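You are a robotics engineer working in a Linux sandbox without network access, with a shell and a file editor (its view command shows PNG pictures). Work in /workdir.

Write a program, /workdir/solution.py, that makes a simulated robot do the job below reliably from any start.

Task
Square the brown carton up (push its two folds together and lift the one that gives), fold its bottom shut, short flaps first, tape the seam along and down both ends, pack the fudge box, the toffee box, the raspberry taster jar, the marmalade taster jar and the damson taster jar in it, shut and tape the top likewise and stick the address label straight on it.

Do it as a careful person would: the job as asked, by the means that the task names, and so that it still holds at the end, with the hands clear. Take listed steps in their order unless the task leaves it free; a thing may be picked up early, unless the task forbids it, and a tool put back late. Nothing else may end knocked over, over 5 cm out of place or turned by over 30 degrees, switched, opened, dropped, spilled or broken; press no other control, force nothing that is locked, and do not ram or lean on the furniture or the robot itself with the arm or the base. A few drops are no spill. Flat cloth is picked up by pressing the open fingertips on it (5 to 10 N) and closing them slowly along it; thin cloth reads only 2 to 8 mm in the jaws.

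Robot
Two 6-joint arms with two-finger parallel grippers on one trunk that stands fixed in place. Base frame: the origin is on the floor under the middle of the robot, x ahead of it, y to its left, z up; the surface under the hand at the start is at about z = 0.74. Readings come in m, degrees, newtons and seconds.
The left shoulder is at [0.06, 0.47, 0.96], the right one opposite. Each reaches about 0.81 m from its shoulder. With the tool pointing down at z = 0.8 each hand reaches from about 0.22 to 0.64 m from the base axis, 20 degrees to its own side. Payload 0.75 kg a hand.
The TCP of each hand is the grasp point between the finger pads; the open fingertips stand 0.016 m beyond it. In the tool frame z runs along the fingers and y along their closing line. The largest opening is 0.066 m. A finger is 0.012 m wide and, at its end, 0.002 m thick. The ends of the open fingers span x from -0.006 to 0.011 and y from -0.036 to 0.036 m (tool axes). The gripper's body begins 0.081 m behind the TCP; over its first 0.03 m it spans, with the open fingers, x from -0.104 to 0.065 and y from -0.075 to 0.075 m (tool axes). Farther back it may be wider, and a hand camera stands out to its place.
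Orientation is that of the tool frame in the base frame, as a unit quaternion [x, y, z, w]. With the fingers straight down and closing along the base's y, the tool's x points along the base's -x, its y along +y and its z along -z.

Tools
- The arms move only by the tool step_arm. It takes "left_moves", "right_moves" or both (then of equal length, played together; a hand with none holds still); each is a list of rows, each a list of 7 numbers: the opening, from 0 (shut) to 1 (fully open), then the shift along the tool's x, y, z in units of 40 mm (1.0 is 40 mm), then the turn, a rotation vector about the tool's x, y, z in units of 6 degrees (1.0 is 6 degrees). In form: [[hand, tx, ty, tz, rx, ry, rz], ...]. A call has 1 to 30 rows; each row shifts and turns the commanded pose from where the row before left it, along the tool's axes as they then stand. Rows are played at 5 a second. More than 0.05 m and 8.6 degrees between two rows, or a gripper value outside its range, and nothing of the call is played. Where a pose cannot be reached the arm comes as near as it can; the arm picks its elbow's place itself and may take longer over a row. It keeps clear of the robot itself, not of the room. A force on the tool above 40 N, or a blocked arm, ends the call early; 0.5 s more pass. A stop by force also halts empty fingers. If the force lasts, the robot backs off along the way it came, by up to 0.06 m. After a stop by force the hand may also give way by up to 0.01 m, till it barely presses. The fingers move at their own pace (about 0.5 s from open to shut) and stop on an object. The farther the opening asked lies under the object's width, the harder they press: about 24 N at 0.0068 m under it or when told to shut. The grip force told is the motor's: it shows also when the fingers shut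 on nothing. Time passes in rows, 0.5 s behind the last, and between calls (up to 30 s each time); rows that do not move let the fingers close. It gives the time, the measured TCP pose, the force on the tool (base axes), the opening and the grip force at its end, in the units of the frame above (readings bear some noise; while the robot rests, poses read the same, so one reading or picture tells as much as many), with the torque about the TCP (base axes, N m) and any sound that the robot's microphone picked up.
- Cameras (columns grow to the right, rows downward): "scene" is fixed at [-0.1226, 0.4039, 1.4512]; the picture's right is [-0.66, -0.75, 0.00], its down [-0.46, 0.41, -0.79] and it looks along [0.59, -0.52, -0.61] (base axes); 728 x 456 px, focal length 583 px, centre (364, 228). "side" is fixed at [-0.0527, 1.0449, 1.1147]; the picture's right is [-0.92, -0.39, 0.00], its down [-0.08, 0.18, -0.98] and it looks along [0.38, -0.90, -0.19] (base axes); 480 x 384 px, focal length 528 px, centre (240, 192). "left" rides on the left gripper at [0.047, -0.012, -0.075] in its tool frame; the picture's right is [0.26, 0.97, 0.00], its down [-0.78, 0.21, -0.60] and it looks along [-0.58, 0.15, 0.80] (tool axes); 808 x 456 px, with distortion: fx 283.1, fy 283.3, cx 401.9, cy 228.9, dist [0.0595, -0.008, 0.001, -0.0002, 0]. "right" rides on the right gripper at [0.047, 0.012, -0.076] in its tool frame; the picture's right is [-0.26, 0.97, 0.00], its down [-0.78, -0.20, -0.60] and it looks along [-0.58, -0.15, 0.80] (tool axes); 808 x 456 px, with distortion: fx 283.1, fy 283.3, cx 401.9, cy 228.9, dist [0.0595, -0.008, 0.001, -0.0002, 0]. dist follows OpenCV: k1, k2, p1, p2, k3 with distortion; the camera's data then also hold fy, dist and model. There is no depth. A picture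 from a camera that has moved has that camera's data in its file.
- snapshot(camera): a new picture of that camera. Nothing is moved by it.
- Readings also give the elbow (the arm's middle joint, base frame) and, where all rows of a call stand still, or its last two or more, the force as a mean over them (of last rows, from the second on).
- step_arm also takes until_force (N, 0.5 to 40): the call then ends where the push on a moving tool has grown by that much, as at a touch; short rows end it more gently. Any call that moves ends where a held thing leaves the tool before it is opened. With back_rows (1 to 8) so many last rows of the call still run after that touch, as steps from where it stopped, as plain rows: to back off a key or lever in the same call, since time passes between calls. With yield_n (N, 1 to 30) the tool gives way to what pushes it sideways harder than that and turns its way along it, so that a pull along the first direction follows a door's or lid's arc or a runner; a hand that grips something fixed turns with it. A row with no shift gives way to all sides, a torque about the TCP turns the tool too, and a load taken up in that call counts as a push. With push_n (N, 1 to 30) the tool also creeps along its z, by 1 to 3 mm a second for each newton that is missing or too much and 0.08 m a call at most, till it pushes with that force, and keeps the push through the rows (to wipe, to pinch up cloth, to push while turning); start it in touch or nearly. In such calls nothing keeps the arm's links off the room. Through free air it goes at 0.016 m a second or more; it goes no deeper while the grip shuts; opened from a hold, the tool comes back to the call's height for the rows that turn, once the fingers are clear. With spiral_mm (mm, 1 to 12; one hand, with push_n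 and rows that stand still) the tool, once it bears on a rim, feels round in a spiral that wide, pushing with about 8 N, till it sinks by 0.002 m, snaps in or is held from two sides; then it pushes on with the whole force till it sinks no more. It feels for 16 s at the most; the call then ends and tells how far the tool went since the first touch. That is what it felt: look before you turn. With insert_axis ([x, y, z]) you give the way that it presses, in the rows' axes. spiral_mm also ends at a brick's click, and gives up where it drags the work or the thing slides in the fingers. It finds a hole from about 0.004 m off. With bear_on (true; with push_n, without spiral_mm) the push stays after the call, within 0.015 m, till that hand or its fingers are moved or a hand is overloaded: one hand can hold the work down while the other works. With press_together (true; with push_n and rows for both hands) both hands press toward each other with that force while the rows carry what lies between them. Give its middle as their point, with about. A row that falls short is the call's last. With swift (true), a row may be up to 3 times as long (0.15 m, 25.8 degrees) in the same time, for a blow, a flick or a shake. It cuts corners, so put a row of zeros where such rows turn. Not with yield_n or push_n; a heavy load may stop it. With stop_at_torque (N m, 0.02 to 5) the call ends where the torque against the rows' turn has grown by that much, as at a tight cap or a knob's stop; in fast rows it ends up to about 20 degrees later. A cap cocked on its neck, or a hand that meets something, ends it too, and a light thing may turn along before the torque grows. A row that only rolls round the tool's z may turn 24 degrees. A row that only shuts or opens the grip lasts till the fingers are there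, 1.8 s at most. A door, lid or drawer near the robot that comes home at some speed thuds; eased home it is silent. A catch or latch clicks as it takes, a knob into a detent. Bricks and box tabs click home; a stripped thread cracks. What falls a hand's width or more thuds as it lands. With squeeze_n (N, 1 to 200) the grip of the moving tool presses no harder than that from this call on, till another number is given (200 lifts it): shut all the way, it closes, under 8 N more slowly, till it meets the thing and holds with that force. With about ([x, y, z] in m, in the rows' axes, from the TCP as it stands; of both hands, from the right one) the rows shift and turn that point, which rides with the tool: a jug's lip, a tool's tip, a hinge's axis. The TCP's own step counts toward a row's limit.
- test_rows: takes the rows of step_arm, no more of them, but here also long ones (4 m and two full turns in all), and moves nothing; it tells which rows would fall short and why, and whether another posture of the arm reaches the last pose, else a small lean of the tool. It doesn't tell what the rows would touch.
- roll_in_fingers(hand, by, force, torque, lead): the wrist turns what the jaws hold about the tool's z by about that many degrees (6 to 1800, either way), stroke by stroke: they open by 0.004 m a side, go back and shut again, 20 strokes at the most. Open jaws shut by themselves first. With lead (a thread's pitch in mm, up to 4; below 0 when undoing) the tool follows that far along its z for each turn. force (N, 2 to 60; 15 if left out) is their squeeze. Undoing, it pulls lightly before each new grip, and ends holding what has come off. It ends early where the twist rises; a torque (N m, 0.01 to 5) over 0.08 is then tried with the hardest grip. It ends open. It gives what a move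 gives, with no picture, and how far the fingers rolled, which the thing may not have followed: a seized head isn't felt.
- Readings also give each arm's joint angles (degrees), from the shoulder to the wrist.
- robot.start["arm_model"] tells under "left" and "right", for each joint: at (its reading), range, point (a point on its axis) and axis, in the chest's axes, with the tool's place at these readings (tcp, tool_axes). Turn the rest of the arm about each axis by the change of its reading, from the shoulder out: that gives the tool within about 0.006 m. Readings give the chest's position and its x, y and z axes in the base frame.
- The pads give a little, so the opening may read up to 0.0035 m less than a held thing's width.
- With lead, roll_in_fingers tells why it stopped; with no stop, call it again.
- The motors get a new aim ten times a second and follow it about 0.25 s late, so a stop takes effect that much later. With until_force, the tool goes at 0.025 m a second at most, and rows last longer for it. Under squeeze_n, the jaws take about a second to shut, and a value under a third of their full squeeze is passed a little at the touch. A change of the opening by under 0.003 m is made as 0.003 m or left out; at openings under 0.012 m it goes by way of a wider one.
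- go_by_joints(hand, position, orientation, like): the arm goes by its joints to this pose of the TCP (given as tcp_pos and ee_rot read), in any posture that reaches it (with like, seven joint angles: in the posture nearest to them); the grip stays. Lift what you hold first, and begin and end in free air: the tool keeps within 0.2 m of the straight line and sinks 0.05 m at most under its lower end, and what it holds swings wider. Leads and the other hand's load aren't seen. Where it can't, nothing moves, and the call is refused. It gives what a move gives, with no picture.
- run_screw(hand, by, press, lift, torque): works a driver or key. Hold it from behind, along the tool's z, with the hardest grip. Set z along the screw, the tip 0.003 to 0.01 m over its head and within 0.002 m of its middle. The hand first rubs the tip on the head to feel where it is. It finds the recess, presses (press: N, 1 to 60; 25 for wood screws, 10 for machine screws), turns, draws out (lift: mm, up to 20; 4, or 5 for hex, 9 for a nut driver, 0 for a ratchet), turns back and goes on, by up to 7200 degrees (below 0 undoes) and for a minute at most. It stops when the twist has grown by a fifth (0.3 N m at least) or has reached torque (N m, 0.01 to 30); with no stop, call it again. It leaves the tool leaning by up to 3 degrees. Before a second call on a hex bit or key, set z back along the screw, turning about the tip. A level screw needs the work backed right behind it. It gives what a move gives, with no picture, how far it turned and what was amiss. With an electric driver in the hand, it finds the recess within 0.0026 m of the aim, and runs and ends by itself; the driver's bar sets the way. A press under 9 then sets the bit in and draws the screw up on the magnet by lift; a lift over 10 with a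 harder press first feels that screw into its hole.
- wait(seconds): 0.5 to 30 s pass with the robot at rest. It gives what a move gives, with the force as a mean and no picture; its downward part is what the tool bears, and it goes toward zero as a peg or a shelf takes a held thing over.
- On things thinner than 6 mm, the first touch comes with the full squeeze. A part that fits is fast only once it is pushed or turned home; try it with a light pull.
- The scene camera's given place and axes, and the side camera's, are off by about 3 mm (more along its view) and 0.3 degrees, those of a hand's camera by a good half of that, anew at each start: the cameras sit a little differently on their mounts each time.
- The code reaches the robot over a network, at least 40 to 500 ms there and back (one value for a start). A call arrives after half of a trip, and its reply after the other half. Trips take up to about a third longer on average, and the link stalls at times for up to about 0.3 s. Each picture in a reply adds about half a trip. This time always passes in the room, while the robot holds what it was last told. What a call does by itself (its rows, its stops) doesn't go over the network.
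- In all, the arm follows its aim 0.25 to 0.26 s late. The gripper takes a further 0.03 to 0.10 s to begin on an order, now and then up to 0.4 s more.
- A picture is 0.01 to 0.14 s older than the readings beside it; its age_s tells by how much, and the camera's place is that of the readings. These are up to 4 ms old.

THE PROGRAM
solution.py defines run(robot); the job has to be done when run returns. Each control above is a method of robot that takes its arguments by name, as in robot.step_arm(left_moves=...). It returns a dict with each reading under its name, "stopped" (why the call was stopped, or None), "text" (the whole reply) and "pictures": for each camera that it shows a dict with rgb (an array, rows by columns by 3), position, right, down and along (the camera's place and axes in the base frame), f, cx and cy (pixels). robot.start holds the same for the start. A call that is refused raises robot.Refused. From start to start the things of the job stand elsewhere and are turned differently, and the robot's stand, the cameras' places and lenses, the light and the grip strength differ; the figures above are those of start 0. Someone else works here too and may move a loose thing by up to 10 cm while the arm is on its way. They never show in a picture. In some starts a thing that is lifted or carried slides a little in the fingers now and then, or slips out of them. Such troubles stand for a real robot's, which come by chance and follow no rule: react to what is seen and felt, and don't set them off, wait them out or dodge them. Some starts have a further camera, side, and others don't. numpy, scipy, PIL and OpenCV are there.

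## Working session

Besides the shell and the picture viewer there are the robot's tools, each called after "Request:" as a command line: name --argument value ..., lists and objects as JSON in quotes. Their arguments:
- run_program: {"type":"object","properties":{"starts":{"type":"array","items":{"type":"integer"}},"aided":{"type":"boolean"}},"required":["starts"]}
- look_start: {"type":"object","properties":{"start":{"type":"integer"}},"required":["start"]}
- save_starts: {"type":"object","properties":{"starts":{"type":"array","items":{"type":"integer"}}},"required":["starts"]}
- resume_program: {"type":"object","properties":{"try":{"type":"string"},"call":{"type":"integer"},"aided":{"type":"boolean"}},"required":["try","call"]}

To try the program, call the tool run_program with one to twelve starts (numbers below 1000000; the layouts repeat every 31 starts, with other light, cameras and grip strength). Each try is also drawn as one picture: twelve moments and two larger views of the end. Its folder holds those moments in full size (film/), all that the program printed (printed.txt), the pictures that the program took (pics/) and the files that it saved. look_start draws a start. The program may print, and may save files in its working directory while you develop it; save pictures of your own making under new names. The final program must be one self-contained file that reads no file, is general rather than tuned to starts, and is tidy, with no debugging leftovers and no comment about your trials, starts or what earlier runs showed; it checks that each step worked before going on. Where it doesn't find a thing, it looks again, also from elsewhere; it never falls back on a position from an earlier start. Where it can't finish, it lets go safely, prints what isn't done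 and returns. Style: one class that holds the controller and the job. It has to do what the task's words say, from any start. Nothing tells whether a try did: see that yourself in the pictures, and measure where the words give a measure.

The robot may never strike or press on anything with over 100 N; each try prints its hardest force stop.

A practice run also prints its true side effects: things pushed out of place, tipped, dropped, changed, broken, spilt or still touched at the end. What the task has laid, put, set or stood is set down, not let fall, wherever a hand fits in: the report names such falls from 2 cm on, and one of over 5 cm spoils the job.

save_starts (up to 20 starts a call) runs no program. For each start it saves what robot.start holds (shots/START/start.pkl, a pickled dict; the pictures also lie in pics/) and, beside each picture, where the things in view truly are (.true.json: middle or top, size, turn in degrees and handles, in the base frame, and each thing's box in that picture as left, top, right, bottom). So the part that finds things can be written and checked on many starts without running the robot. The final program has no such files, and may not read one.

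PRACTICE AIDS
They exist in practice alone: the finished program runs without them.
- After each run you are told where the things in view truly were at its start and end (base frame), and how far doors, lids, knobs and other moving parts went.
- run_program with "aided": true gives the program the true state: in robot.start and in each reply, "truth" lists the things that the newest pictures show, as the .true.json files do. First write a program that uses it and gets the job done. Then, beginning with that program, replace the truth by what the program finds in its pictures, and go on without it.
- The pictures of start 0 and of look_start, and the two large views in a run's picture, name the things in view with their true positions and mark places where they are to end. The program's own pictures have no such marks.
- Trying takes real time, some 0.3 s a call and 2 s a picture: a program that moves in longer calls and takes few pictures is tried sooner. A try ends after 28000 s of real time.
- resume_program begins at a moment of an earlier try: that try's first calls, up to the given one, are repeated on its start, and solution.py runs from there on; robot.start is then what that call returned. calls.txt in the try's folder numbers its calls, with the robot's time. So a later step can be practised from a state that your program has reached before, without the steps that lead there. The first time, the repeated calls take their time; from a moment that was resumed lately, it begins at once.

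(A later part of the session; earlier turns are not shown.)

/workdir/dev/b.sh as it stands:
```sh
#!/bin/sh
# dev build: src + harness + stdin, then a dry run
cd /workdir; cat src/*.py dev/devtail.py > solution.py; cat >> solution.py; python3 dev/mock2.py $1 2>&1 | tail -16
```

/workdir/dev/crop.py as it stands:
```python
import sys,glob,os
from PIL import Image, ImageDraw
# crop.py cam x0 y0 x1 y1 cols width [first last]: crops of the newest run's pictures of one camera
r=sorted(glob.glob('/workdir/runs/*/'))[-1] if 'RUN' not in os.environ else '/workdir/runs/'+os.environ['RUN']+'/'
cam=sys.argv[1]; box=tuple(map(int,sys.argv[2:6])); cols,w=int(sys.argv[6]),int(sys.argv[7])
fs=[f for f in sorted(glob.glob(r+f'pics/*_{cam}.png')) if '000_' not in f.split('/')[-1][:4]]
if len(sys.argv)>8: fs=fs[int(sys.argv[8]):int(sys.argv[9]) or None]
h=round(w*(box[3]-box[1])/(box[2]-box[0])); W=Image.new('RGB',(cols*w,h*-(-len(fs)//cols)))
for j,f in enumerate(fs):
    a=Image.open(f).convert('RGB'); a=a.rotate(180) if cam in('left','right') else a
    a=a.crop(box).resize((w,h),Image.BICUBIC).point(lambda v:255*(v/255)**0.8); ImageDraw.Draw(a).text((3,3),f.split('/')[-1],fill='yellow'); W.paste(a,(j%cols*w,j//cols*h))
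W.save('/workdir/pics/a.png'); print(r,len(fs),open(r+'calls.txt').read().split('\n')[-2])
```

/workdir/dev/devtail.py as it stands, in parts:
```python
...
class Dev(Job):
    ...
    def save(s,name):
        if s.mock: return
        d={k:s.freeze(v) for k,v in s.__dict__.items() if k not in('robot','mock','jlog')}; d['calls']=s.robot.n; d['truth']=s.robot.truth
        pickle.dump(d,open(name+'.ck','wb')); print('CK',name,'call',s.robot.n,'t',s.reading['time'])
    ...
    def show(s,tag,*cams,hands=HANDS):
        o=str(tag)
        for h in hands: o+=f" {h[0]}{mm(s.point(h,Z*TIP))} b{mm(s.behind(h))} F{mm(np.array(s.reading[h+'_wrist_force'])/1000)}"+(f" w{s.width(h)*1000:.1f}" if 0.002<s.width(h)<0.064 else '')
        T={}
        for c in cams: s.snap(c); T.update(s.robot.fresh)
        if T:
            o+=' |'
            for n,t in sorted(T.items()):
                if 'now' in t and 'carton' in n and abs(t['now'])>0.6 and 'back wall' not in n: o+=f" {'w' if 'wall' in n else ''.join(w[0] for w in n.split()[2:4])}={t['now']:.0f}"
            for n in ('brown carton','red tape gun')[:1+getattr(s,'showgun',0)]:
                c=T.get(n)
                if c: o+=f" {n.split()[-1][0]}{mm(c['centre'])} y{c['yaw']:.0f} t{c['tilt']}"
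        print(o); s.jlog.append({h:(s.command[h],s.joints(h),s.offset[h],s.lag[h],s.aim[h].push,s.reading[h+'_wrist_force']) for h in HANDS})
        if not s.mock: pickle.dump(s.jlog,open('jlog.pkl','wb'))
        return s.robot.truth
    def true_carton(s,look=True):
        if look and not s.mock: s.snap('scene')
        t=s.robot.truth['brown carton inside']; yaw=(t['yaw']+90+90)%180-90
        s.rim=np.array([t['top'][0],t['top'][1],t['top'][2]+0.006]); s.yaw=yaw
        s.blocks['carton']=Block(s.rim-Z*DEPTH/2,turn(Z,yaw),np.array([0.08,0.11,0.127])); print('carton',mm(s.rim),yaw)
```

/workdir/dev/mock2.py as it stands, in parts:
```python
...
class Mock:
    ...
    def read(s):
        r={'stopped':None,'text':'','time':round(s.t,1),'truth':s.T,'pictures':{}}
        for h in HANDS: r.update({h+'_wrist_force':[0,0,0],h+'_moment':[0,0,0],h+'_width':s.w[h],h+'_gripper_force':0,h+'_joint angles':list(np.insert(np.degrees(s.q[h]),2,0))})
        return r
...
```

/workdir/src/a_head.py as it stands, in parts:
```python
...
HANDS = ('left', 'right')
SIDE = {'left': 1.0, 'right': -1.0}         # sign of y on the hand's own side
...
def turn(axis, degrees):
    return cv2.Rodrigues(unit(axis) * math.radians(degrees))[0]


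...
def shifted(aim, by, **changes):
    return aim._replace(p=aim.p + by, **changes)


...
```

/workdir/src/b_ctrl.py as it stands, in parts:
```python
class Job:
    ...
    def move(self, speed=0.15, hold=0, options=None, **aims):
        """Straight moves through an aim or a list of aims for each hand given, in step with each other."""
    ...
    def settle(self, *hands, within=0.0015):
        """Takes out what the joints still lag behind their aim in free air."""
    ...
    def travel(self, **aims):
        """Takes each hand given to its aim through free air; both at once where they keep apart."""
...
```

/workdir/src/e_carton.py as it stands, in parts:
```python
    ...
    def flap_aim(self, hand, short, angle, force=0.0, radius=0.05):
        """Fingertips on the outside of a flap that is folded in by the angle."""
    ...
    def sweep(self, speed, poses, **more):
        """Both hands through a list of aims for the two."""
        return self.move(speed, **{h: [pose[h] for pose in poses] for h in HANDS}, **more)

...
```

Request:
resume_program --try "024_start0" --call 77 --aided true

```text
start 0: the program ran to its end; ended at 198 s after 21 calls; force stops 1, the hardest at 42 N; side effects: jam carton front bottom is still touched; picture: runs/025_start0/film.png
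truly, at the start (base frame, m): brown carton middle [0.42, -0.065, 0.742], turned -90.0 degrees; fudge box middle [0.609, -0.219, 0.754], turned -16.0 degrees; brown carton inside top [0.375, -0.065, 0.818], turned -90.0 degrees; toffee box middle [0.613, -0.3, 0.757], turned 19.0 degrees; raspberry taster jar middle [0.332, 0.106, 0.761], turned 81.0 degrees; marmalade taster jar middle [0.483, 0.091, 0.761], turned -70.0 degrees; damson taster jar middle [0.345, 0.172, 0.761], turned -23.0 degrees; address label middle [0.63, 0.07, 0.815], turned -90.0 degrees; brown carton back bottom flap middle [0.331, -0.215, 0.751], turned to 0.0 degrees (shut 90.0, open 0.0); brown carton back wall middle [0.42, -0.215, 0.751], turned to 178.0 degrees (shut 90.0, open 0.0); brown carton left bottom flap middle [0.335, -0.035, 0.748], turned to 0.0 degrees (shut 90.0, open 0.0); brown carton back top flap middle [0.509, -0.215, 0.751], turned to 0.0 degrees (shut 90.0, open 0.0); brown carton front bottom flap middle [0.331, -0.065, 0.742], turned to 0.0 degrees (shut 90.0, open 0.0); brown carton left wall middle [0.42, -0.035, 0.748], turned to 2.0 degrees (shut 90.0, open 0.0); brown carton front top flap middle [0.509, -0.065, 0.742], turned to 0.0 degrees (shut 90.0, open 0.0); brown carton left top flap middle [0.505, -0.035, 0.748], turned to 0.0 degrees (shut 90.0, open 0.0)
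truly, at the end (base frame, m): brown carton middle [0.416, -0.11, 0.936], turned -6.0 degrees; fudge box middle [0.609, -0.219, 0.754], turned -16.0 degrees; brown carton inside top [0.425, -0.024, 0.916], turned -6.0 degrees; toffee box middle [0.613, -0.3, 0.757], turned 19.0 degrees; raspberry taster jar middle [0.366, 0.44, 0.761], turned 137.0 degrees; marmalade taster jar middle [0.438, 0.443, 0.761], turned -34.0 degrees; damson taster jar middle [0.298, 0.44, 0.761], turned 16.0 degrees; address label middle [0.63, 0.07, 0.815], turned -90.0 degrees; brown carton front bottom flap middle [0.422, -0.05, 1.001], turned to -0.9 degrees (shut 90.0, open 0.0); brown carton left bottom flap middle [0.328, 0.014, 0.945], turned to -1.1 degrees (shut 90.0, open 0.0); brown carton left wall middle [0.323, -0.044, 0.883], turned to 84.3 degrees (shut 90.0, open 0.0); brown carton left top flap middle [0.317, -0.103, 0.822], turned to -0.2 degrees (shut 90.0, open 0.0); brown carton back bottom flap middle [0.449, 0.06, 0.895], turned to -0.8 degrees (shut 90.0, open 0.0); brown carton right bottom flap middle [0.541, -0.009, 0.945], turned to 0.2 degrees (shut 90.0, open 0.0); brown carton front top flap middle [0.41, -0.171, 0.871], turned to 0.5 degrees (shut 90.0, open 0.0); brown carton back wall middle [0.442, -0.001, 0.831], turned to 95.7 degrees (shut 90.0, open 0.0)
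truly, parts that move: brown carton back bottom flap turns from 90 (shut) to 0 (open) degrees: 0 at the start, -0.8 to 0.4 on the way, -0.8 at the end; brown carton back wall turns from 90 (shut) to 0 (open) degrees: 178 at the start, 84.3 to 178 on the way, 95.7 at the end; brown carton left bottom flap turns from 90 (shut) to 0 (open) degrees: 0 at the start, -1.1 to 2.1 on the way, -1.1 at the end; brown carton back top flap turns from 90 (shut) to 0 (open) degrees: 0 at the start, 0 to 7 on the way, 2.5 at the end; brown carton front bottom flap turns from 90 (shut) to 0 (open) degrees: 0 at the start, -6.4 to 3 on the way, -0.9 at the end; brown carton left wall turns from 90 (shut) to 0 (open) degrees: 2 at the start, 2 to 95.7 on the way, 84.3 at the end; brown carton front top flap turns from 90 (shut) to 0 (open) degrees: 0 at the start, -2.6 to 0.5 on the way, 0.5 at the end; brown carton left top flap turns from 90 (shut) to 0 (open) degrees: 0 at the start, -0.3 to 0 on the way, -0.2 at the end
carton [341,-32,917] 41.0
right l[284,58,900] b[-4,3,-1] F[0,1,1] r[403,-72,892] b[-6,-2,-14] F[0,3,24] | fb=3 ft=-3 w=67 rb=1 w=67 c[346,-46,866] y-13 t90
up l[262,85,899] b[-2,-2,1] F[3,-10,-4] r[392,-65,961] b[-3,0,6] F[2,3,-6] | fb=2 ft=-1 w=70 rb=1 w=70 c[351,-50,866] y-13 t90
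left l[304,25,896] b[3,5,-17] F[3,-8,17] r[423,-104,896] b[2,-1,4] F[2,2,-4] | fb=1 lb=2 w=74 rb=1 w=74 c[387,-74,866] y-9 t90
up l[315,21,963] b[0,0,4] F[2,-1,-7] r[445,-128,898] b[-1,0,2] F[-12,-5,1] | fb=1 lb=2 w=74 rb=1 w=74 c[390,-76,866] y-9 t90
carton [341,-32,917] 41.0
CK short call 87 t 170.6
   ! 88 176.0 stops so far: 1, the hardest at 42 N stopped in row 22 (left hand): the force on the tool passed its limit at 42 N (the readings are from after the stop); the commanded pose is now the measured one
   ! 89 182.7 stops so far: 1, the hardest at 42 N
   ! 90 183.5 stops so far: 1, the hardest at 42 N
right l[412,32,888] b[-5,-7,10] F[-9,9,-2] r[333,-37,946] b[-5,-7,-23] F[-2,-2,27] | bb=-1 fb=-6 lb=1 w=96 w=96 c[444,-68,932] y4 t145
   ! 92 186.3 stops so far: 1, the hardest at 42 N
up l[433,46,896] b[-4,-1,1] F[-17,14,-2] r[304,-64,996] b[-1,-2,2] F[2,2,-8] | bb=-1 fb=-2 lb=1 w=89 w=89 c[432,-70,935] y-6 t150
   ! 94 190.2 stops so far: 1, the hardest at 42 N
   ! 95 194.9 stops so far: 1, the hardest at 42 N
left l[364,-12,908] b[-6,-6,9] F[1,-1,5] r[282,-82,901] b[-3,-3,-1] F[-1,-2,1] | bb=-1 lb=-1 w=84 c[416,-114,936] y-6 t133
   ! 97 197.7 stops so far: 1, the hardest at 42 N
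up l[388,6,995] b[-4,-1,-1] F[-7,5,0] r[258,-104,900] b[-1,-1,0] F[4,9,-3] | bb=-1 fb=-1 lb=-1 w=84 c[416,-110,936] y-6 t133
CK long call 98 t 197.7
```

```bash
cd /workdir; python3 dev/crop.py scene 100 40 580 456 3 400 -9 -3; grep -n "" runs/023_start0/printed.txt | tail -12 | cut -c1-200
```

```text
/workdir/runs/025_start0/ 6 98 197.9 s snapshot
3:touch l[384,99,824] b[-6,0,0] F[-5,6,7] r[383,-118,824] b[-5,0,0] F[-2,-2,4] | w=89 w=89 c[378,-5,742] y-90 t0
4:clamp l[383,98,823] b[-5,1,1] F[-5,12,4] r[383,-117,822] b[-5,-1,2] F[-2,-11,5] | w=90 w=90 c[378,-7,742] y-90 t0
5:up l[373,106,918] b[0,2,2] F[7,3,-9] r[375,-109,917] b[-2,0,3] F[8,-5,-9] | w=90 w=90 c[368,1,836] y-89 t0
6:turned l[370,107,916] b[0,1,1] F[4,5,0] r[370,-108,914] b[0,-1,3] F[4,-6,-1] | w=90 w=90 c[289,1,918] y-89 t89
7:down l[372,107,865] b[-2,1,-1] F[-6,13,6] r[372,-108,863] b[-2,0,0] F[-5,-12,6] | w=90 w=90 c[291,1,867] y-89 t89
8:free l[370,147,863] b[0,1,1] F[7,-3,-9] r[369,-147,863] b[1,-1,0] F[6,3,-11] | w=90 w=90 c[292,1,866] y-89 t90
9:CK stood call 69 t 121.5
10:45 l[383,82,952] b[-10,-9,0] F[-6,11,0] r[385,-84,952] b[-12,10,0] F[-7,-12,1] | lb=34 w=90 rb=33 w=90 c[292,1,866] y-89 t90
11:90 l[382,61,920] b[-9,-6,-2] F[-6,10,2] r[384,-61,919] b[-11,6,-1] F[-6,-11,3] | lb=84 w=90 rb=86 w=90 c[291,1,866] y-89 t90
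12:105 l[381,60,909] b[-8,-4,-4] F[-5,11,2] r[381,-58,906] b[-8,3,-1] F[-6,-10,2] | lb=99 w=90 rb=102 w=90 c[289,1,866] y-89 t90
13:CK short call 76 t 133.4
14:rel l[374,102,960] b[-1,-1,3] F[10,-7,-3] r[373,-101,959] b[0,0,4] F[10,8,-3] | lb=51 w=90 rb=53 w=90 c[286,1,866] y-90 t90
```

View /workdir/pics/a.png

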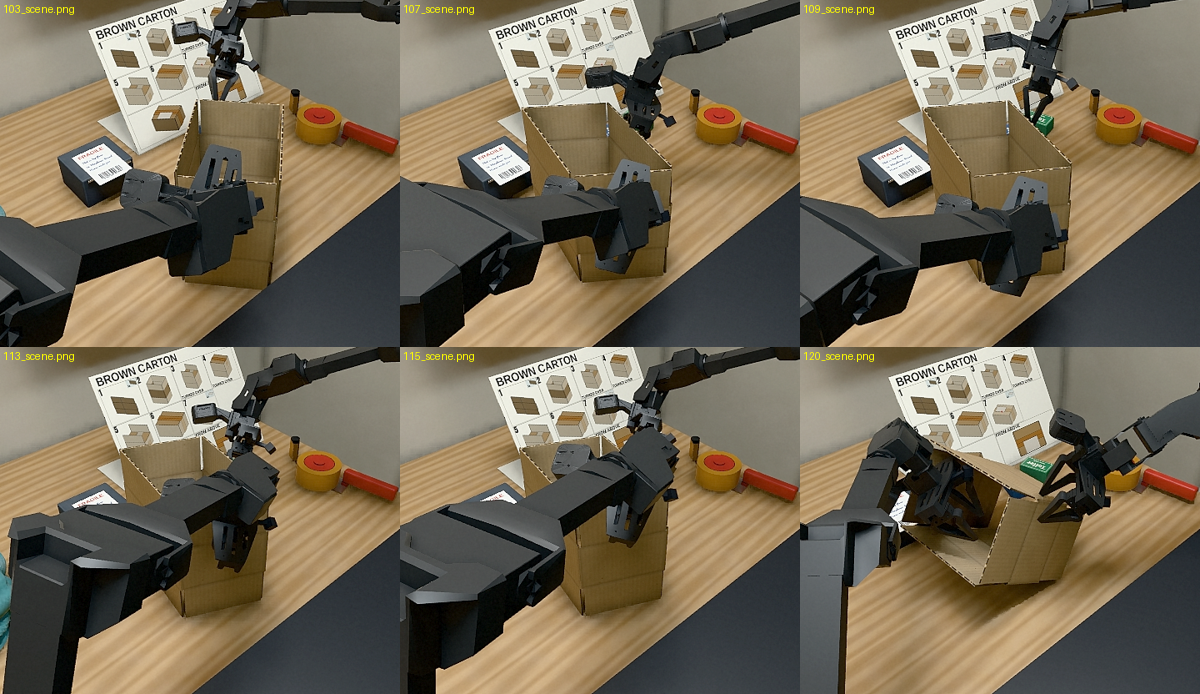

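```bash
cd /workdir
ls runs/023_start0; sed -n '/^def run/,$p' runs/023_start0/solution.py 2>/dev/null; cat dev/mock2.py
```

```text
calls.txt
film
film.png
jlog.pkl
pics
printed.txt
short.ck
solution.py
stood.ck
tube.ck
def run(robot):
    j=Dev(robot,ck='022_start0/bent'); hinge=-0.104
    robot=j.robot; robot.wait(seconds=12)
    j.bend(hinge,132,90,lambda t:np.interp(t,[90,132],[2,6]))
    a,b=j.fold_aims(hinge,74,0); j.move(0.05,left=shifted(a,Y*0.02+Z*0.004),right=shifted(b,-Y*0.02)); T=j.show('free','scene'); j.save('tube')
    c=np.array(T['brown carton']['centre']); th=T['brown carton left wall']['now']; c=np.array([c[0],c[1]-0.075*cos(th),0.824])
    if j.mock: c=np.array([0.37,0,0.824])
    j.blocks['carton']=Block(c,np.eye(3),np.array([0.127,0.115,0.08]))
    j.move(left=shifted(j.aim['left'],Y*0.04+Z*0.03),right=shifted(j.aim['right'],-Y*0.04))
    j.travel(**j.clamp_aims(c+Z*0.02,90,0,0.035)); j.move(0.05,**j.clamp_aims(c,90,0,0.03)); j.move(0.05,**j.clamp_aims(c,90,0,0.0)); j.show('touch','scene'); j.move(hold=1,**j.clamp_aims(c,90,0,0,10)); j.show('clamp','scene')
    up=np.array([0.37,0,0.92]); A=[j.clamp_aims(up,p,0,0,10) for p in (90,120,150,180)]
    j.move(0.08,**A[0]); j.show('up','scene')
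    j.move(0.1,**{h:[a[h] for a in A[1:]] for h in HANDS}); j.show('turned','scene')
    c=np.array([0.37,0,TABLE+FLAP+DEPTH/2]); j.move(0.05,hold=1,**j.clamp_aims(c,180,0,0,10)); j.show('down','scene')
    j.move(**j.clamp_aims(c,180,0,0,0)); j.move(0.05,**j.clamp_aims(c,180,0,0.04,0)); T=j.show('free','scene','side'); j.save('stood')
    j.blocks['carton']=Block(c,np.eye(3),np.array([0.08,0.11,0.127]))
    j.travel(**{h:fa(h,-25) for h in HANDS})
    for a0,a1 in ((-25,45),(45,90),(90,105)):
        j.move(0.05,**{h:[fa(h,a) for a in np.linspace(a0,a1,5)[1:]] for h in HANDS}); j.show(a1,'scene')
    j.save('short')
    j.move(0.05,**{h:[fa(h,a) for a in (90,70,50,30,10)] for h in HANDS}); j.show('rel','scene','side')
"""kinematic dry run of solution.py"""
import sys,os,pickle,runpy,glob,json,io,contextlib; sys.path.insert(0,'/workdir/dev')
import numpy as np
G=runpy.run_path('/workdir/solution.py'); fw,inv,exp,HANDS=G['forward'],G['inverse'],G['exp'],G['HANDS']
class Mock:
    mock=True
    class Refused(Exception): pass
    def __init__(s,i):
        s.start=pickle.load(open(f'/workdir/shots/{i}/start.pkl','rb')); s.t=0; s.n=0
        s.T=[t for f in glob.glob(f'/workdir/shots/{i}/pics/*.true.json') for t in json.load(open(f))['things']]; s.start['truth']=s.T
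        s.q={h:np.radians(np.delete(s.start[h+'_joint angles'],2)) for h in HANDS}; s.w={h:0.0659 for h in HANDS}
    def set(s,q,aim): s.q=dict(q); s.T=[]
    def read(s):
        r={'stopped':None,'text':'','time':round(s.t,1),'truth':s.T,'pictures':{}}
        for h in HANDS: r.update({h+'_wrist_force':[0,0,0],h+'_moment':[0,0,0],h+'_width':s.w[h],h+'_gripper_force':0,h+'_joint angles':list(np.insert(np.degrees(s.q[h]),2,0))})
        return r
    def step_arm(s,**kw):
        s.n+=1
        for h in HANDS:
            rows=kw.get(h+'_moves') or []; assert len(rows)<=30
            for row in rows:
                p,R=fw(h,s.q[h]); t=np.array(row[1:4])*0.04; w=np.radians(row[4:7])*6
                assert np.linalg.norm(t)<=0.05 and np.degrees(np.linalg.norm(w))<=8.6 and 0<=row[0]<=1,('row too long',row)
                q=inv(h,p+R@t,R@exp(w))
                if G['leeway'](q)<-2: print('MOCK: limit',h,'call',s.n,None if q is None else np.degrees(q).round())
                elif np.abs(q-s.q[h]).max()>0.5: print('MOCK: jump',h,'call',s.n,np.degrees(q).round())
                if q is not None: s.q[h]=q
                s.w[h]=row[0]*0.0659
        s.t+=0.7+0.2*max(len(kw.get(h+'_moves') or []) for h in HANDS); return s.read()
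    def wait(s,seconds): return s.read()
    def snapshot(s,camera): return {'pictures':{camera:s.start['pictures'].get(camera)},'truth':s.T,'text':'','stopped':None}
buf=io.StringIO(); os.chdir('/tmp'); m=Mock(int(sys.argv[1]) if len(sys.argv)>1 else 0)
try:
    with contextlib.redirect_stdout(buf): G['run'](m)
    print('mock ok',round(m.t),'s')
finally:
    print('\n'.join([l for l in buf.getvalue().split('\n') if l.startswith(('WARN','MOCK','DBG'))][:14]))
```

```bash
cd /workdir; grep -n -B1 -A8 "def fa" runs/023_start0/solution.py
```

```text
451-        return s.robot.truth
452:def fa(h,a,r=0.05,lean=None):
453-    rim=TABLE+FLAP+DEPTH
454-    s=SIDE[h]; lean=np.interp(a,[0,90,130],[50,25,0]); R=frame([0,-s*sin(lean),-cos(lean)],x=-X)
455-    p=np.array([0.37,s*(LENGTH/2-r*sin(a)+0.005*cos(a)),rim-0.004+r*cos(a)+0.005*sin(a)])
456-    return Aim(p-R@[0.003,0,TIP],R,0.0)
457-def run(robot):
458-    j=Dev(robot,ck='022_start0/bent'); hinge=-0.104
459-    robot=j.robot; robot.wait(seconds=12)
460-    j.bend(hinge,132,90,lambda t:np.interp(t,[90,132],[2,6]))
```

```bash
cd /workdir; python3 - <<'EOF'
s=open('dev/devtail.py').read()
s=s.replace("abs(t['now'])>0.6 and","abs(t['now'])>0.25 and").replace("={t['now']:.0f}","={t['now']:.{int(abs(t['now'])<10 or 'wall' in n)}f}")
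open('dev/devtail.py','w').write(s)
EOF
dev/b.sh 0 <<'EOF'
def run(robot):
    j=Dev(robot,ck='024_start0/yawed'); j.true_carton(False)
    def A(a,f=0): return {h:shifted(j.flap_aim(h,True,a,f),-turn(Z,j.yaw)@X*0.012) for h in HANDS}
    j.move(0.05,**A(-20)); j.settle(*HANDS); j.show(-20,'scene')
    for a in (-6,0,6,12,20,30,45,60,80,100):
        j.move(0.04,**A(a)); j.show(a,'scene',*(('right','left') if a in (0,20) else ()))
    j.save('short')
    for a in (110,120,130,140,150):
        j.move(0.04,**A(a,5)); j.show(a,'scene')
    for a in (130,110,90,70):
        j.move(0.04,**A(a)); j.show(a,'scene')
EOF
```

```text
mock ok 26 s
```

Request:
resume_program --try "024_start0" --call 77 --aided true

```text
start 0: the program ran to its end; ended at 180 s after 47 calls; force stops 0; side effects: none; picture: runs/026_start0/film.png
truly, at the start (base frame, m): brown carton middle [0.42, -0.065, 0.742], turned -90.0 degrees; fudge box middle [0.609, -0.219, 0.754], turned -16.0 degrees; brown carton inside top [0.375, -0.065, 0.818], turned -90.0 degrees; toffee box middle [0.613, -0.3, 0.757], turned 19.0 degrees; raspberry taster jar middle [0.332, 0.106, 0.761], turned 81.0 degrees; marmalade taster jar middle [0.483, 0.091, 0.761], turned -70.0 degrees; damson taster jar middle [0.345, 0.172, 0.761], turned -23.0 degrees; address label middle [0.63, 0.07, 0.815], turned -90.0 degrees; brown carton back bottom flap middle [0.331, -0.215, 0.751], turned to 0.0 degrees (shut 90.0, open 0.0); brown carton back wall middle [0.42, -0.215, 0.751], turned to 178.0 degrees (shut 90.0, open 0.0); brown carton left bottom flap middle [0.335, -0.035, 0.748], turned to 0.0 degrees (shut 90.0, open 0.0); brown carton back top flap middle [0.509, -0.215,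 0.751], turned to 0.0 degrees (shut 90.0, open 0.0); brown carton front bottom flap middle [0.331, -0.065, 0.742], turned to 0.0 degrees (shut 90.0, open 0.0); brown carton left wall middle [0.42, -0.035, 0.748], turned to 2.0 degrees (shut 90.0, open 0.0); brown carton front top flap middle [0.509, -0.065, 0.742], turned to 0.0 degrees (shut 90.0, open 0.0); brown carton left top flap middle [0.505, -0.035, 0.748], turned to 0.0 degrees (shut 90.0, open 0.0)
truly, at the end (base frame, m): brown carton middle [0.278, -0.086, 0.866], turned -49.0 degrees; fudge box middle [0.609, -0.219, 0.754], turned -16.0 degrees; brown carton inside top [0.336, -0.035, 0.911], turned -49.0 degrees; toffee box middle [0.613, -0.3, 0.757], turned 19.0 degrees; raspberry taster jar middle [0.366, 0.44, 0.761], turned 137.0 degrees; marmalade taster jar middle [0.438, 0.443, 0.761], turned -34.0 degrees; damson taster jar middle [0.298, 0.44, 0.761], turned 16.0 degrees; address label middle [0.63, 0.07, 0.815], turned -90.0 degrees; brown carton left bottom flap middle [0.29, 0.018, 0.919], turned to 81.6 degrees (shut 90.0, open 0.0); brown carton right bottom flap middle [0.381, -0.087, 0.919], turned to 80.7 degrees (shut 90.0, open 0.0); brown carton left wall middle [0.265, 0.046, 0.866], turned to 90.8 degrees (shut 90.0, open 0.0); brown carton right wall middle [0.406, -0.115, 0.866], turned to 90.8 degrees (shut 90.0, open 0.0); brown carton back bottom flap middle [0.392, 0.017, 0.955], turned to 0.0 degrees (shut 90.0, open 0.0); brown carton front bottom flap middle [0.278, -0.087, 0.955], turned to -1.5 degrees (shut 90.0, open 0.0); brown carton back wall middle [0.392, 0.017, 0.866], turned to 89.2 degrees (shut 90.0, open 0.0); brown carton left top flap middle [0.265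, 0.046, 0.782], turned to 0.0 degrees (shut 90.0, open 0.0)
truly, parts that move: brown carton back bottom flap turns from 90 (shut) to 0 (open) degrees: 0 at the start, 0 to 0 on the way, 0 at the end; brown carton back wall turns from 90 (shut) to 0 (open) degrees: 178 at the start, 88.6 to 178 on the way, 89.2 at the end; brown carton left bottom flap turns from 90 (shut) to 0 (open) degrees: 0 at the start, 0 to 142.5 on the way, 81.6 at the end; brown carton back top flap turns from 90 (shut) to 0 (open) degrees: 0 at the start, 0 to 0 on the way, 0 at the end; brown carton front bottom flap turns from 90 (shut) to 0 (open) degrees: 0 at the start, -6.7 to 0 on the way, -1.5 at the end; brown carton left wall turns from 90 (shut) to 0 (open) degrees: 2 at the start, 2 to 91.3 on the way, 90.8 at the end; brown carton front top flap turns from 90 (shut) to 0 (open) degrees: 0 at the start, 0 to 0 on the way, 0 at the end; brown carton left top flap turns from 90 (shut) to 0 (open) degrees: 0 at the start, 0 to 0 on the way, 0 at the end
[0,0,1] F[-2,8,-1] r[419,-118,964] b[0,1,-1] F[14,8,-1] | w=90.0 w=90.0 c[284,-84,866] y-49 t90
0 l[271,54,962] b[0,-1,2] F[-2,10,-2] r[416,-114,965] b[-1,0,-1] F[15,8,-1] | w=90.0 w=90.0 c[284,-83,866] y-49 t90
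6 l[274,50,962] b[0,-1,2] F[-3,9,-2] r[415,-112,965] b[-3,3,-1] F[16,6,-1] | lb=1.7 w=89.8 rb=1.4 w=89.8 c[283,-83,866] y-49 t90
12 l[277,46,962] b[1,-1,2] F[-5,11,0] r[414,-110,965] b[-5,5,-1] F[15,6,0] | lb=6.0 w=89.0 rb=4.7 w=89.0 c[284,-83,866] y-48 t90
20 l[279,41,961] b[3,-1,1] F[-5,13,0] r[413,-109,964] b[-9,9,-1] F[12,2,0] | lb=11 w=88.3 rb=8.4 w=88.3 c[284,-84,866] y-48 t90
30 l[284,33,959] b[4,1,1] F[-6,13,2] r[413,-107,962] b[-14,13,-3] F[16,4,0] | lb=22 w=88.1 rb=13 w=88.0 c[285,-86,866] y-47 t90
45 l[292,25,952] b[3,1,0] F[-6,13,2] r[408,-101,956] b[-17,15,-4] F[15,3,1] | lb=39 w=88.1 rb=23 w=88.0 c[285,-85,866] y-47 t90
60 l[298,17,944] b[3,1,-1] F[-6,13,1] r[401,-91,949] b[-16,13,-6] F[15,4,2] | lb=55 w=88.0 rb=42 w=88.0 c[285,-85,866] y-47 t90
80 l[303,11,928] b[3,2,-1] F[-6,12,2] r[393,-83,934] b[-13,10,-7] F[7,1,0] | lb=77 w=88.0 rb=68 w=88.0 c[285,-85,866] y-47 t90
100 l[307,8,918] b[0,3,-8] F[-4,11,7] r[391,-79,919] b[-12,7,-9] F[7,1,8] | fb=-5.8 lb=92 w=88.0 rb=88 w=88.0 c[285,-85,866] y-47 t90
CK short call 106 t 166.8
110 l[301,13,895] b[5,-1,7] F[-3,8,2] r[387,-81,902] b[-7,8,-1] F[3,1,10] | fb=-6.4 lb=120 w=90.2 rb=112 w=90.2 c[283,-86,866] y-48 t90
120 l[297,15,887] b[7,-1,6] F[-2,9,2] r[389,-83,894] b[-7,8,-1] F[2,2,9] | fb=-6.6 lb=130 w=90.1 rb=123 w=90.1 c[282,-87,866] y-48 t90
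130 l[295,19,880] b[6,-1,5] F[-3,6,3] r[391,-86,887] b[-6,8,-1] F[1,2,8] | fb=-6.1 lb=139 w=90.1 rb=133 w=90.1 c[282,-88,866] y-48 t90
140 l[294,21,877] b[3,1,1] F[8,-17,6] r[393,-88,879] b[-5,6,-1] F[-1,2,8] | fb=-4.0 lb=142 w=91.0 rb=143 w=91.0 c[280,-88,866] y-49 t90
150 l[295,25,878] b[-1,2,-5] F[12,-21,6] r[393,-86,880] b[0,-1,-7] F[-4,6,12] | fb=-4.2 lb=142 w=91.3 rb=143 w=91.4 c[280,-85,866] y-49 t90
130 l[302,17,886] b[-1,1,0] F[-4,12,0] r[386,-77,889] b[-1,-1,-4] F[1,2,-5] | fb=-2.1 lb=128 w=90.7 rb=125 w=90.7 c[279,-86,866] y-49 t90
110 l[309,13,899] b[-2,-1,3] F[6,-14,-2] r[381,-71,904] b[-1,-2,-3] F[1,2,-7] | fb=-1.5 lb=112 w=90.8 rb=106 w=90.8 c[279,-86,866] y-49 t90
90 l[309,13,916] b[-2,-1,3] F[6,-14,-1] r[380,-72,921] b[-1,0,-2] F[1,2,-6] | fb=-1.5 lb=94 w=90.8 rb=86 w=90.8 c[278,-86,866] y-49 t90
70 l[305,15,930] b[-1,0,5] F[4,-13,-1] r[384,-76,941] b[-1,1,-5] F[1,0,-7] | fb=-1.5 lb=82 w=90.8 rb=81 w=90.8 c[278,-86,866] y-49 t90
```

```bash
cd /workdir
dev/b.sh 0 <<'EOF'
def run(robot):
    j=Dev(robot,ck='026_start0/short')
    def A(a,f=0): return {h:shifted(j.flap_aim(h,True,a,f),-turn(Z,j.yaw)@X*0.012) for h in HANDS}
    j.sweep(0.04,[A(a,5) for a in (110,120,130)],hold=2); j.show(130,'scene')
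    j.sweep(0.08,[A(a) for a in (110,90,70)]); j.show('rel','scene')
    j.move(**{h:shifted(j.aim[h],Z*0.08+turn(Z,j.yaw)@Y*SIDE[h]*0.04) for h in HANDS}); j.true_carton(not j.mock); j.save('over')
    def B(a,f=0): return {h:j.flap_aim(h,False,a,f) for h in HANDS}
    j.travel(**B(-16)); j.settle(*HANDS); j.show(-16,'scene')
    for a in (0,10,20,30,45,60,80,95):
        j.move(0.04,**B(a)); j.show(a,'scene')
    j.move(0.04,hold=3,**B(95,8)); j.show('hard','scene','side'); j.save('long')
    for a in (70,50,30):
        j.move(0.04,**B(a)); j.show(a,'scene')
EOF
```

```text
mock ok 28 s
```

Request:
resume_program --try "026_start0" --call 106 --aided true

```text
start 0: the program ran to its end; ended at 210 s after 36 calls; force stops 0; side effects: jam carton back bottom is still touched; jam carton front bottom is still touched; picture: runs/027_start0/film.png
truly, at the start (base frame, m): brown carton middle [0.42, -0.065, 0.742], turned -90.0 degrees; fudge box middle [0.609, -0.219, 0.754], turned -16.0 degrees; brown carton inside top [0.375, -0.065, 0.818], turned -90.0 degrees; toffee box middle [0.613, -0.3, 0.757], turned 19.0 degrees; raspberry taster jar middle [0.332, 0.106, 0.761], turned 81.0 degrees; marmalade taster jar middle [0.483, 0.091, 0.761], turned -70.0 degrees; damson taster jar middle [0.345, 0.172, 0.761], turned -23.0 degrees; address label middle [0.63, 0.07, 0.815], turned -90.0 degrees; brown carton back bottom flap middle [0.331, -0.215, 0.751], turned to 0.0 degrees (shut 90.0, open 0.0); brown carton back wall middle [0.42, -0.215, 0.751], turned to 178.0 degrees (shut 90.0, open 0.0); brown carton left bottom flap middle [0.335, -0.035, 0.748], turned to 0.0 degrees (shut 90.0, open 0.0); brown carton back top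 flap middle [0.509, -0.215, 0.751], turned to 0.0 degrees (shut 90.0, open 0.0); brown carton front bottom flap middle [0.331, -0.065, 0.742], turned to 0.0 degrees (shut 90.0, open 0.0); brown carton left wall middle [0.42, -0.035, 0.748], turned to 2.0 degrees (shut 90.0, open 0.0); brown carton front top flap middle [0.509, -0.065, 0.742], turned to 0.0 degrees (shut 90.0, open 0.0); brown carton left top flap middle [0.505, -0.035, 0.748], turned to 0.0 degrees (shut 90.0, open 0.0)
truly, at the end (base frame, m): brown carton middle [0.292, -0.067, 0.866], turned -48.0 degrees; fudge box middle [0.609, -0.219, 0.754], turned -16.0 degrees; brown carton inside top [0.348, -0.015, 0.912], turned -48.0 degrees; toffee box middle [0.613, -0.3, 0.757], turned 19.0 degrees; raspberry taster jar middle [0.366, 0.44, 0.761], turned 137.0 degrees; marmalade taster jar middle [0.438, 0.443, 0.761], turned -34.0 degrees; damson taster jar middle [0.298, 0.44, 0.761], turned 16.0 degrees; address label middle [0.63, 0.07, 0.815], turned -90.0 degrees; brown carton front bottom flap middle [0.295, -0.064, 0.955], turned to 7.4 degrees (shut 90.0, open 0.0); brown carton back bottom flap middle [0.4, 0.033, 0.956], turned to 8.6 degrees (shut 90.0, open 0.0); brown carton back wall middle [0.405, 0.037, 0.867], turned to 89.9 degrees (shut 90.0, open 0.0); brown carton right bottom flap middle [0.396, -0.067, 0.926], turned to 70.5 degrees (shut 90.0, open 0.0); brown carton left bottom flap middle [0.301, 0.037, 0.924], turned to 74.8 degrees (shut 90.0, open 0.0); brown carton right wall middle [0.42, -0.094, 0.867], turned to 90.1 degrees (shut 90.0, open 0.0); brown carton left wall middle [0.276, 0.064, 0.867], turned to 90.1 degrees (shut 90.0, open 0.0); brown carton front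 top flap middle [0.294, -0.065, 0.778], turned to 3.0 degrees (shut 90.0, open 0.0)
truly, parts that move: brown carton back bottom flap turns from 90 (shut) to 0 (open) degrees: 0 at the start, 0 to 8.6 on the way, 8.6 at the end; brown carton back wall turns from 90 (shut) to 0 (open) degrees: 178 at the start, 89.9 to 178 on the way, 89.9 at the end; brown carton left bottom flap turns from 90 (shut) to 0 (open) degrees: 0 at the start, 0 to 140.6 on the way, 74.8 at the end; brown carton back top flap turns from 90 (shut) to 0 (open) degrees: 0 at the start, 0 to 6.3 on the way, 0.7 at the end; brown carton front bottom flap turns from 90 (shut) to 0 (open) degrees: 0 at the start, -5.8 to 9.1 on the way, 7.4 at the end; brown carton left wall turns from 90 (shut) to 0 (open) degrees: 2 at the start, 2 to 90.1 on the way, 90.1 at the end; brown carton front top flap turns from 90 (shut) to 0 (open) degrees: 0 at the start, -1.4 to 3 on the way, 3 at the end; brown carton left top flap turns from 90 (shut) to 0 (open) degrees: 0 at the start, 0 to 0 on the way, 0 at the end
y-48 t90
10 l[406,24,961] b[-6,-5,0] F[24,-16,2] r[283,-79,962] b[3,-1,2] F[-5,-10,1] | bb=3.6 fb=4.3 ft=1.1 lb=75 w=89.5 rb=70 w=89.5 c[286,-81,867] y-48 t90
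20 l[408,24,959] b[-14,-10,1] F[25,-15,4] r[286,-73,959] b[6,-1,3] F[-8,-11,0] | bb=6.6 fb=8.7 ft=1.0 lb=75 w=89.5 rb=70 w=89.5 c[289,-79,866] y-47 t90
30 l[412,28,955] b[-25,-19,1] F[27,-11,3] r[288,-66,956] b[11,-3,3] F[-10,-14,1] | bb=6.9 fb=9.0 ft=0.8 lb=75 w=89.6 rb=70 w=89.6 c[295,-76,866] y-47 t90
45 l[423,36,948] b[-44,-35,1] F[31,-7,3] r[293,-54,952] b[18,-4,5] F[-17,-19,4] | bb=7.1 bt=6.3 fb=9.1 lb=75 w=89.6 rb=70 w=89.6 c[304,-69,866] y-46 t90
   ! 128 190.0 stops so far: 1 stopped in row 3 (left hand): the arm was blocked (hand on something outside); the commanded pose is now the measured one
60 l[438,46,942] b[0,0,0] F[15,-8,4] r[296,-43,944] b[0,0,0] F[0,2,-1] | bb=3.5 bt=0.5 fb=4.0 lb=75 w=89.6 rb=70 w=89.6 c[315,-60,866] y-46 t90
   ! 130 193.3 stops so far: 2 stopped in row 12 (left hand): the arm was blocked (hand on something outside); the commanded pose is now the measured one
80 l[443,51,931] b[0,0,0] F[9,-5,2] r[296,-38,929] b[0,0,0] F[1,2,-2] | bb=2.1 fb=2.1 ft=-1.4 lb=75 w=89.6 rb=70 w=89.6 c[319,-56,866] y-46 t90
   ! 132 196.6 stops so far: 3 stopped in row 12 (left hand): the arm was blocked (hand on something outside); the commanded pose is now the measured one
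95 l[444,55,914] b[0,0,0] F[20,-14,0] r[297,-35,920] b[0,0,0] F[0,0,-1] | bb=1.5 bt=2.1 fb=1.6 lb=75 w=88.9 rb=70 w=88.9 c[320,-53,867] y-46 t90
   ! 134 200.4 stops so far: 4 stopped in row 14 (left hand): the arm was blocked (hand on something outside); the commanded pose is now the measured one
hard l[445,56,913] b[0,0,0] F[18,-12,5] r[302,-37,915] b[0,0,0] F[0,-1,2] | bb=0.5 bt=3.1 fb=0.5 ft=-1.3 lb=75 w=87.4 rb=70 c[318,-49,866] y-46 t90
CK long call 136 t 200.4
   ! 137 204.3 stops so far: 5 stopped in row 14 (left hand): the arm was blocked (hand on something outside); the commanded pose is now the measured one
70 l[444,52,926] b[0,0,0] F[14,-8,2] r[302,-43,927] b[0,0,0] F[0,0,0] | bb=0.5 fb=0.4 ft=-0.5 lb=75 w=87.5 rb=70 w=87.5 c[313,-48,866] y-46 t90
   ! 139 207.7 stops so far: 5
50 l[431,42,948] b[-56,-45,0] F[0,20,0] r[302,-51,953] b[13,-4,4] F[-6,0,-2] | bb=8.6 bt=0.7 fb=7.6 lb=75 w=90.1 rb=70 w=90.1 c[305,-55,866] y-46 t90
   ! 141 209.3 stops so far: 5
30 l[414,29,958] b[-27,-21,-2] F[-12,18,-3] r[294,-68,956] b[5,0,3] F[2,6,-2] | bb=8.6 fb=7.4 ft=3.0 lb=75 w=90.1 rb=70 w=90.1 c[292,-67,866] y-48 t90
```

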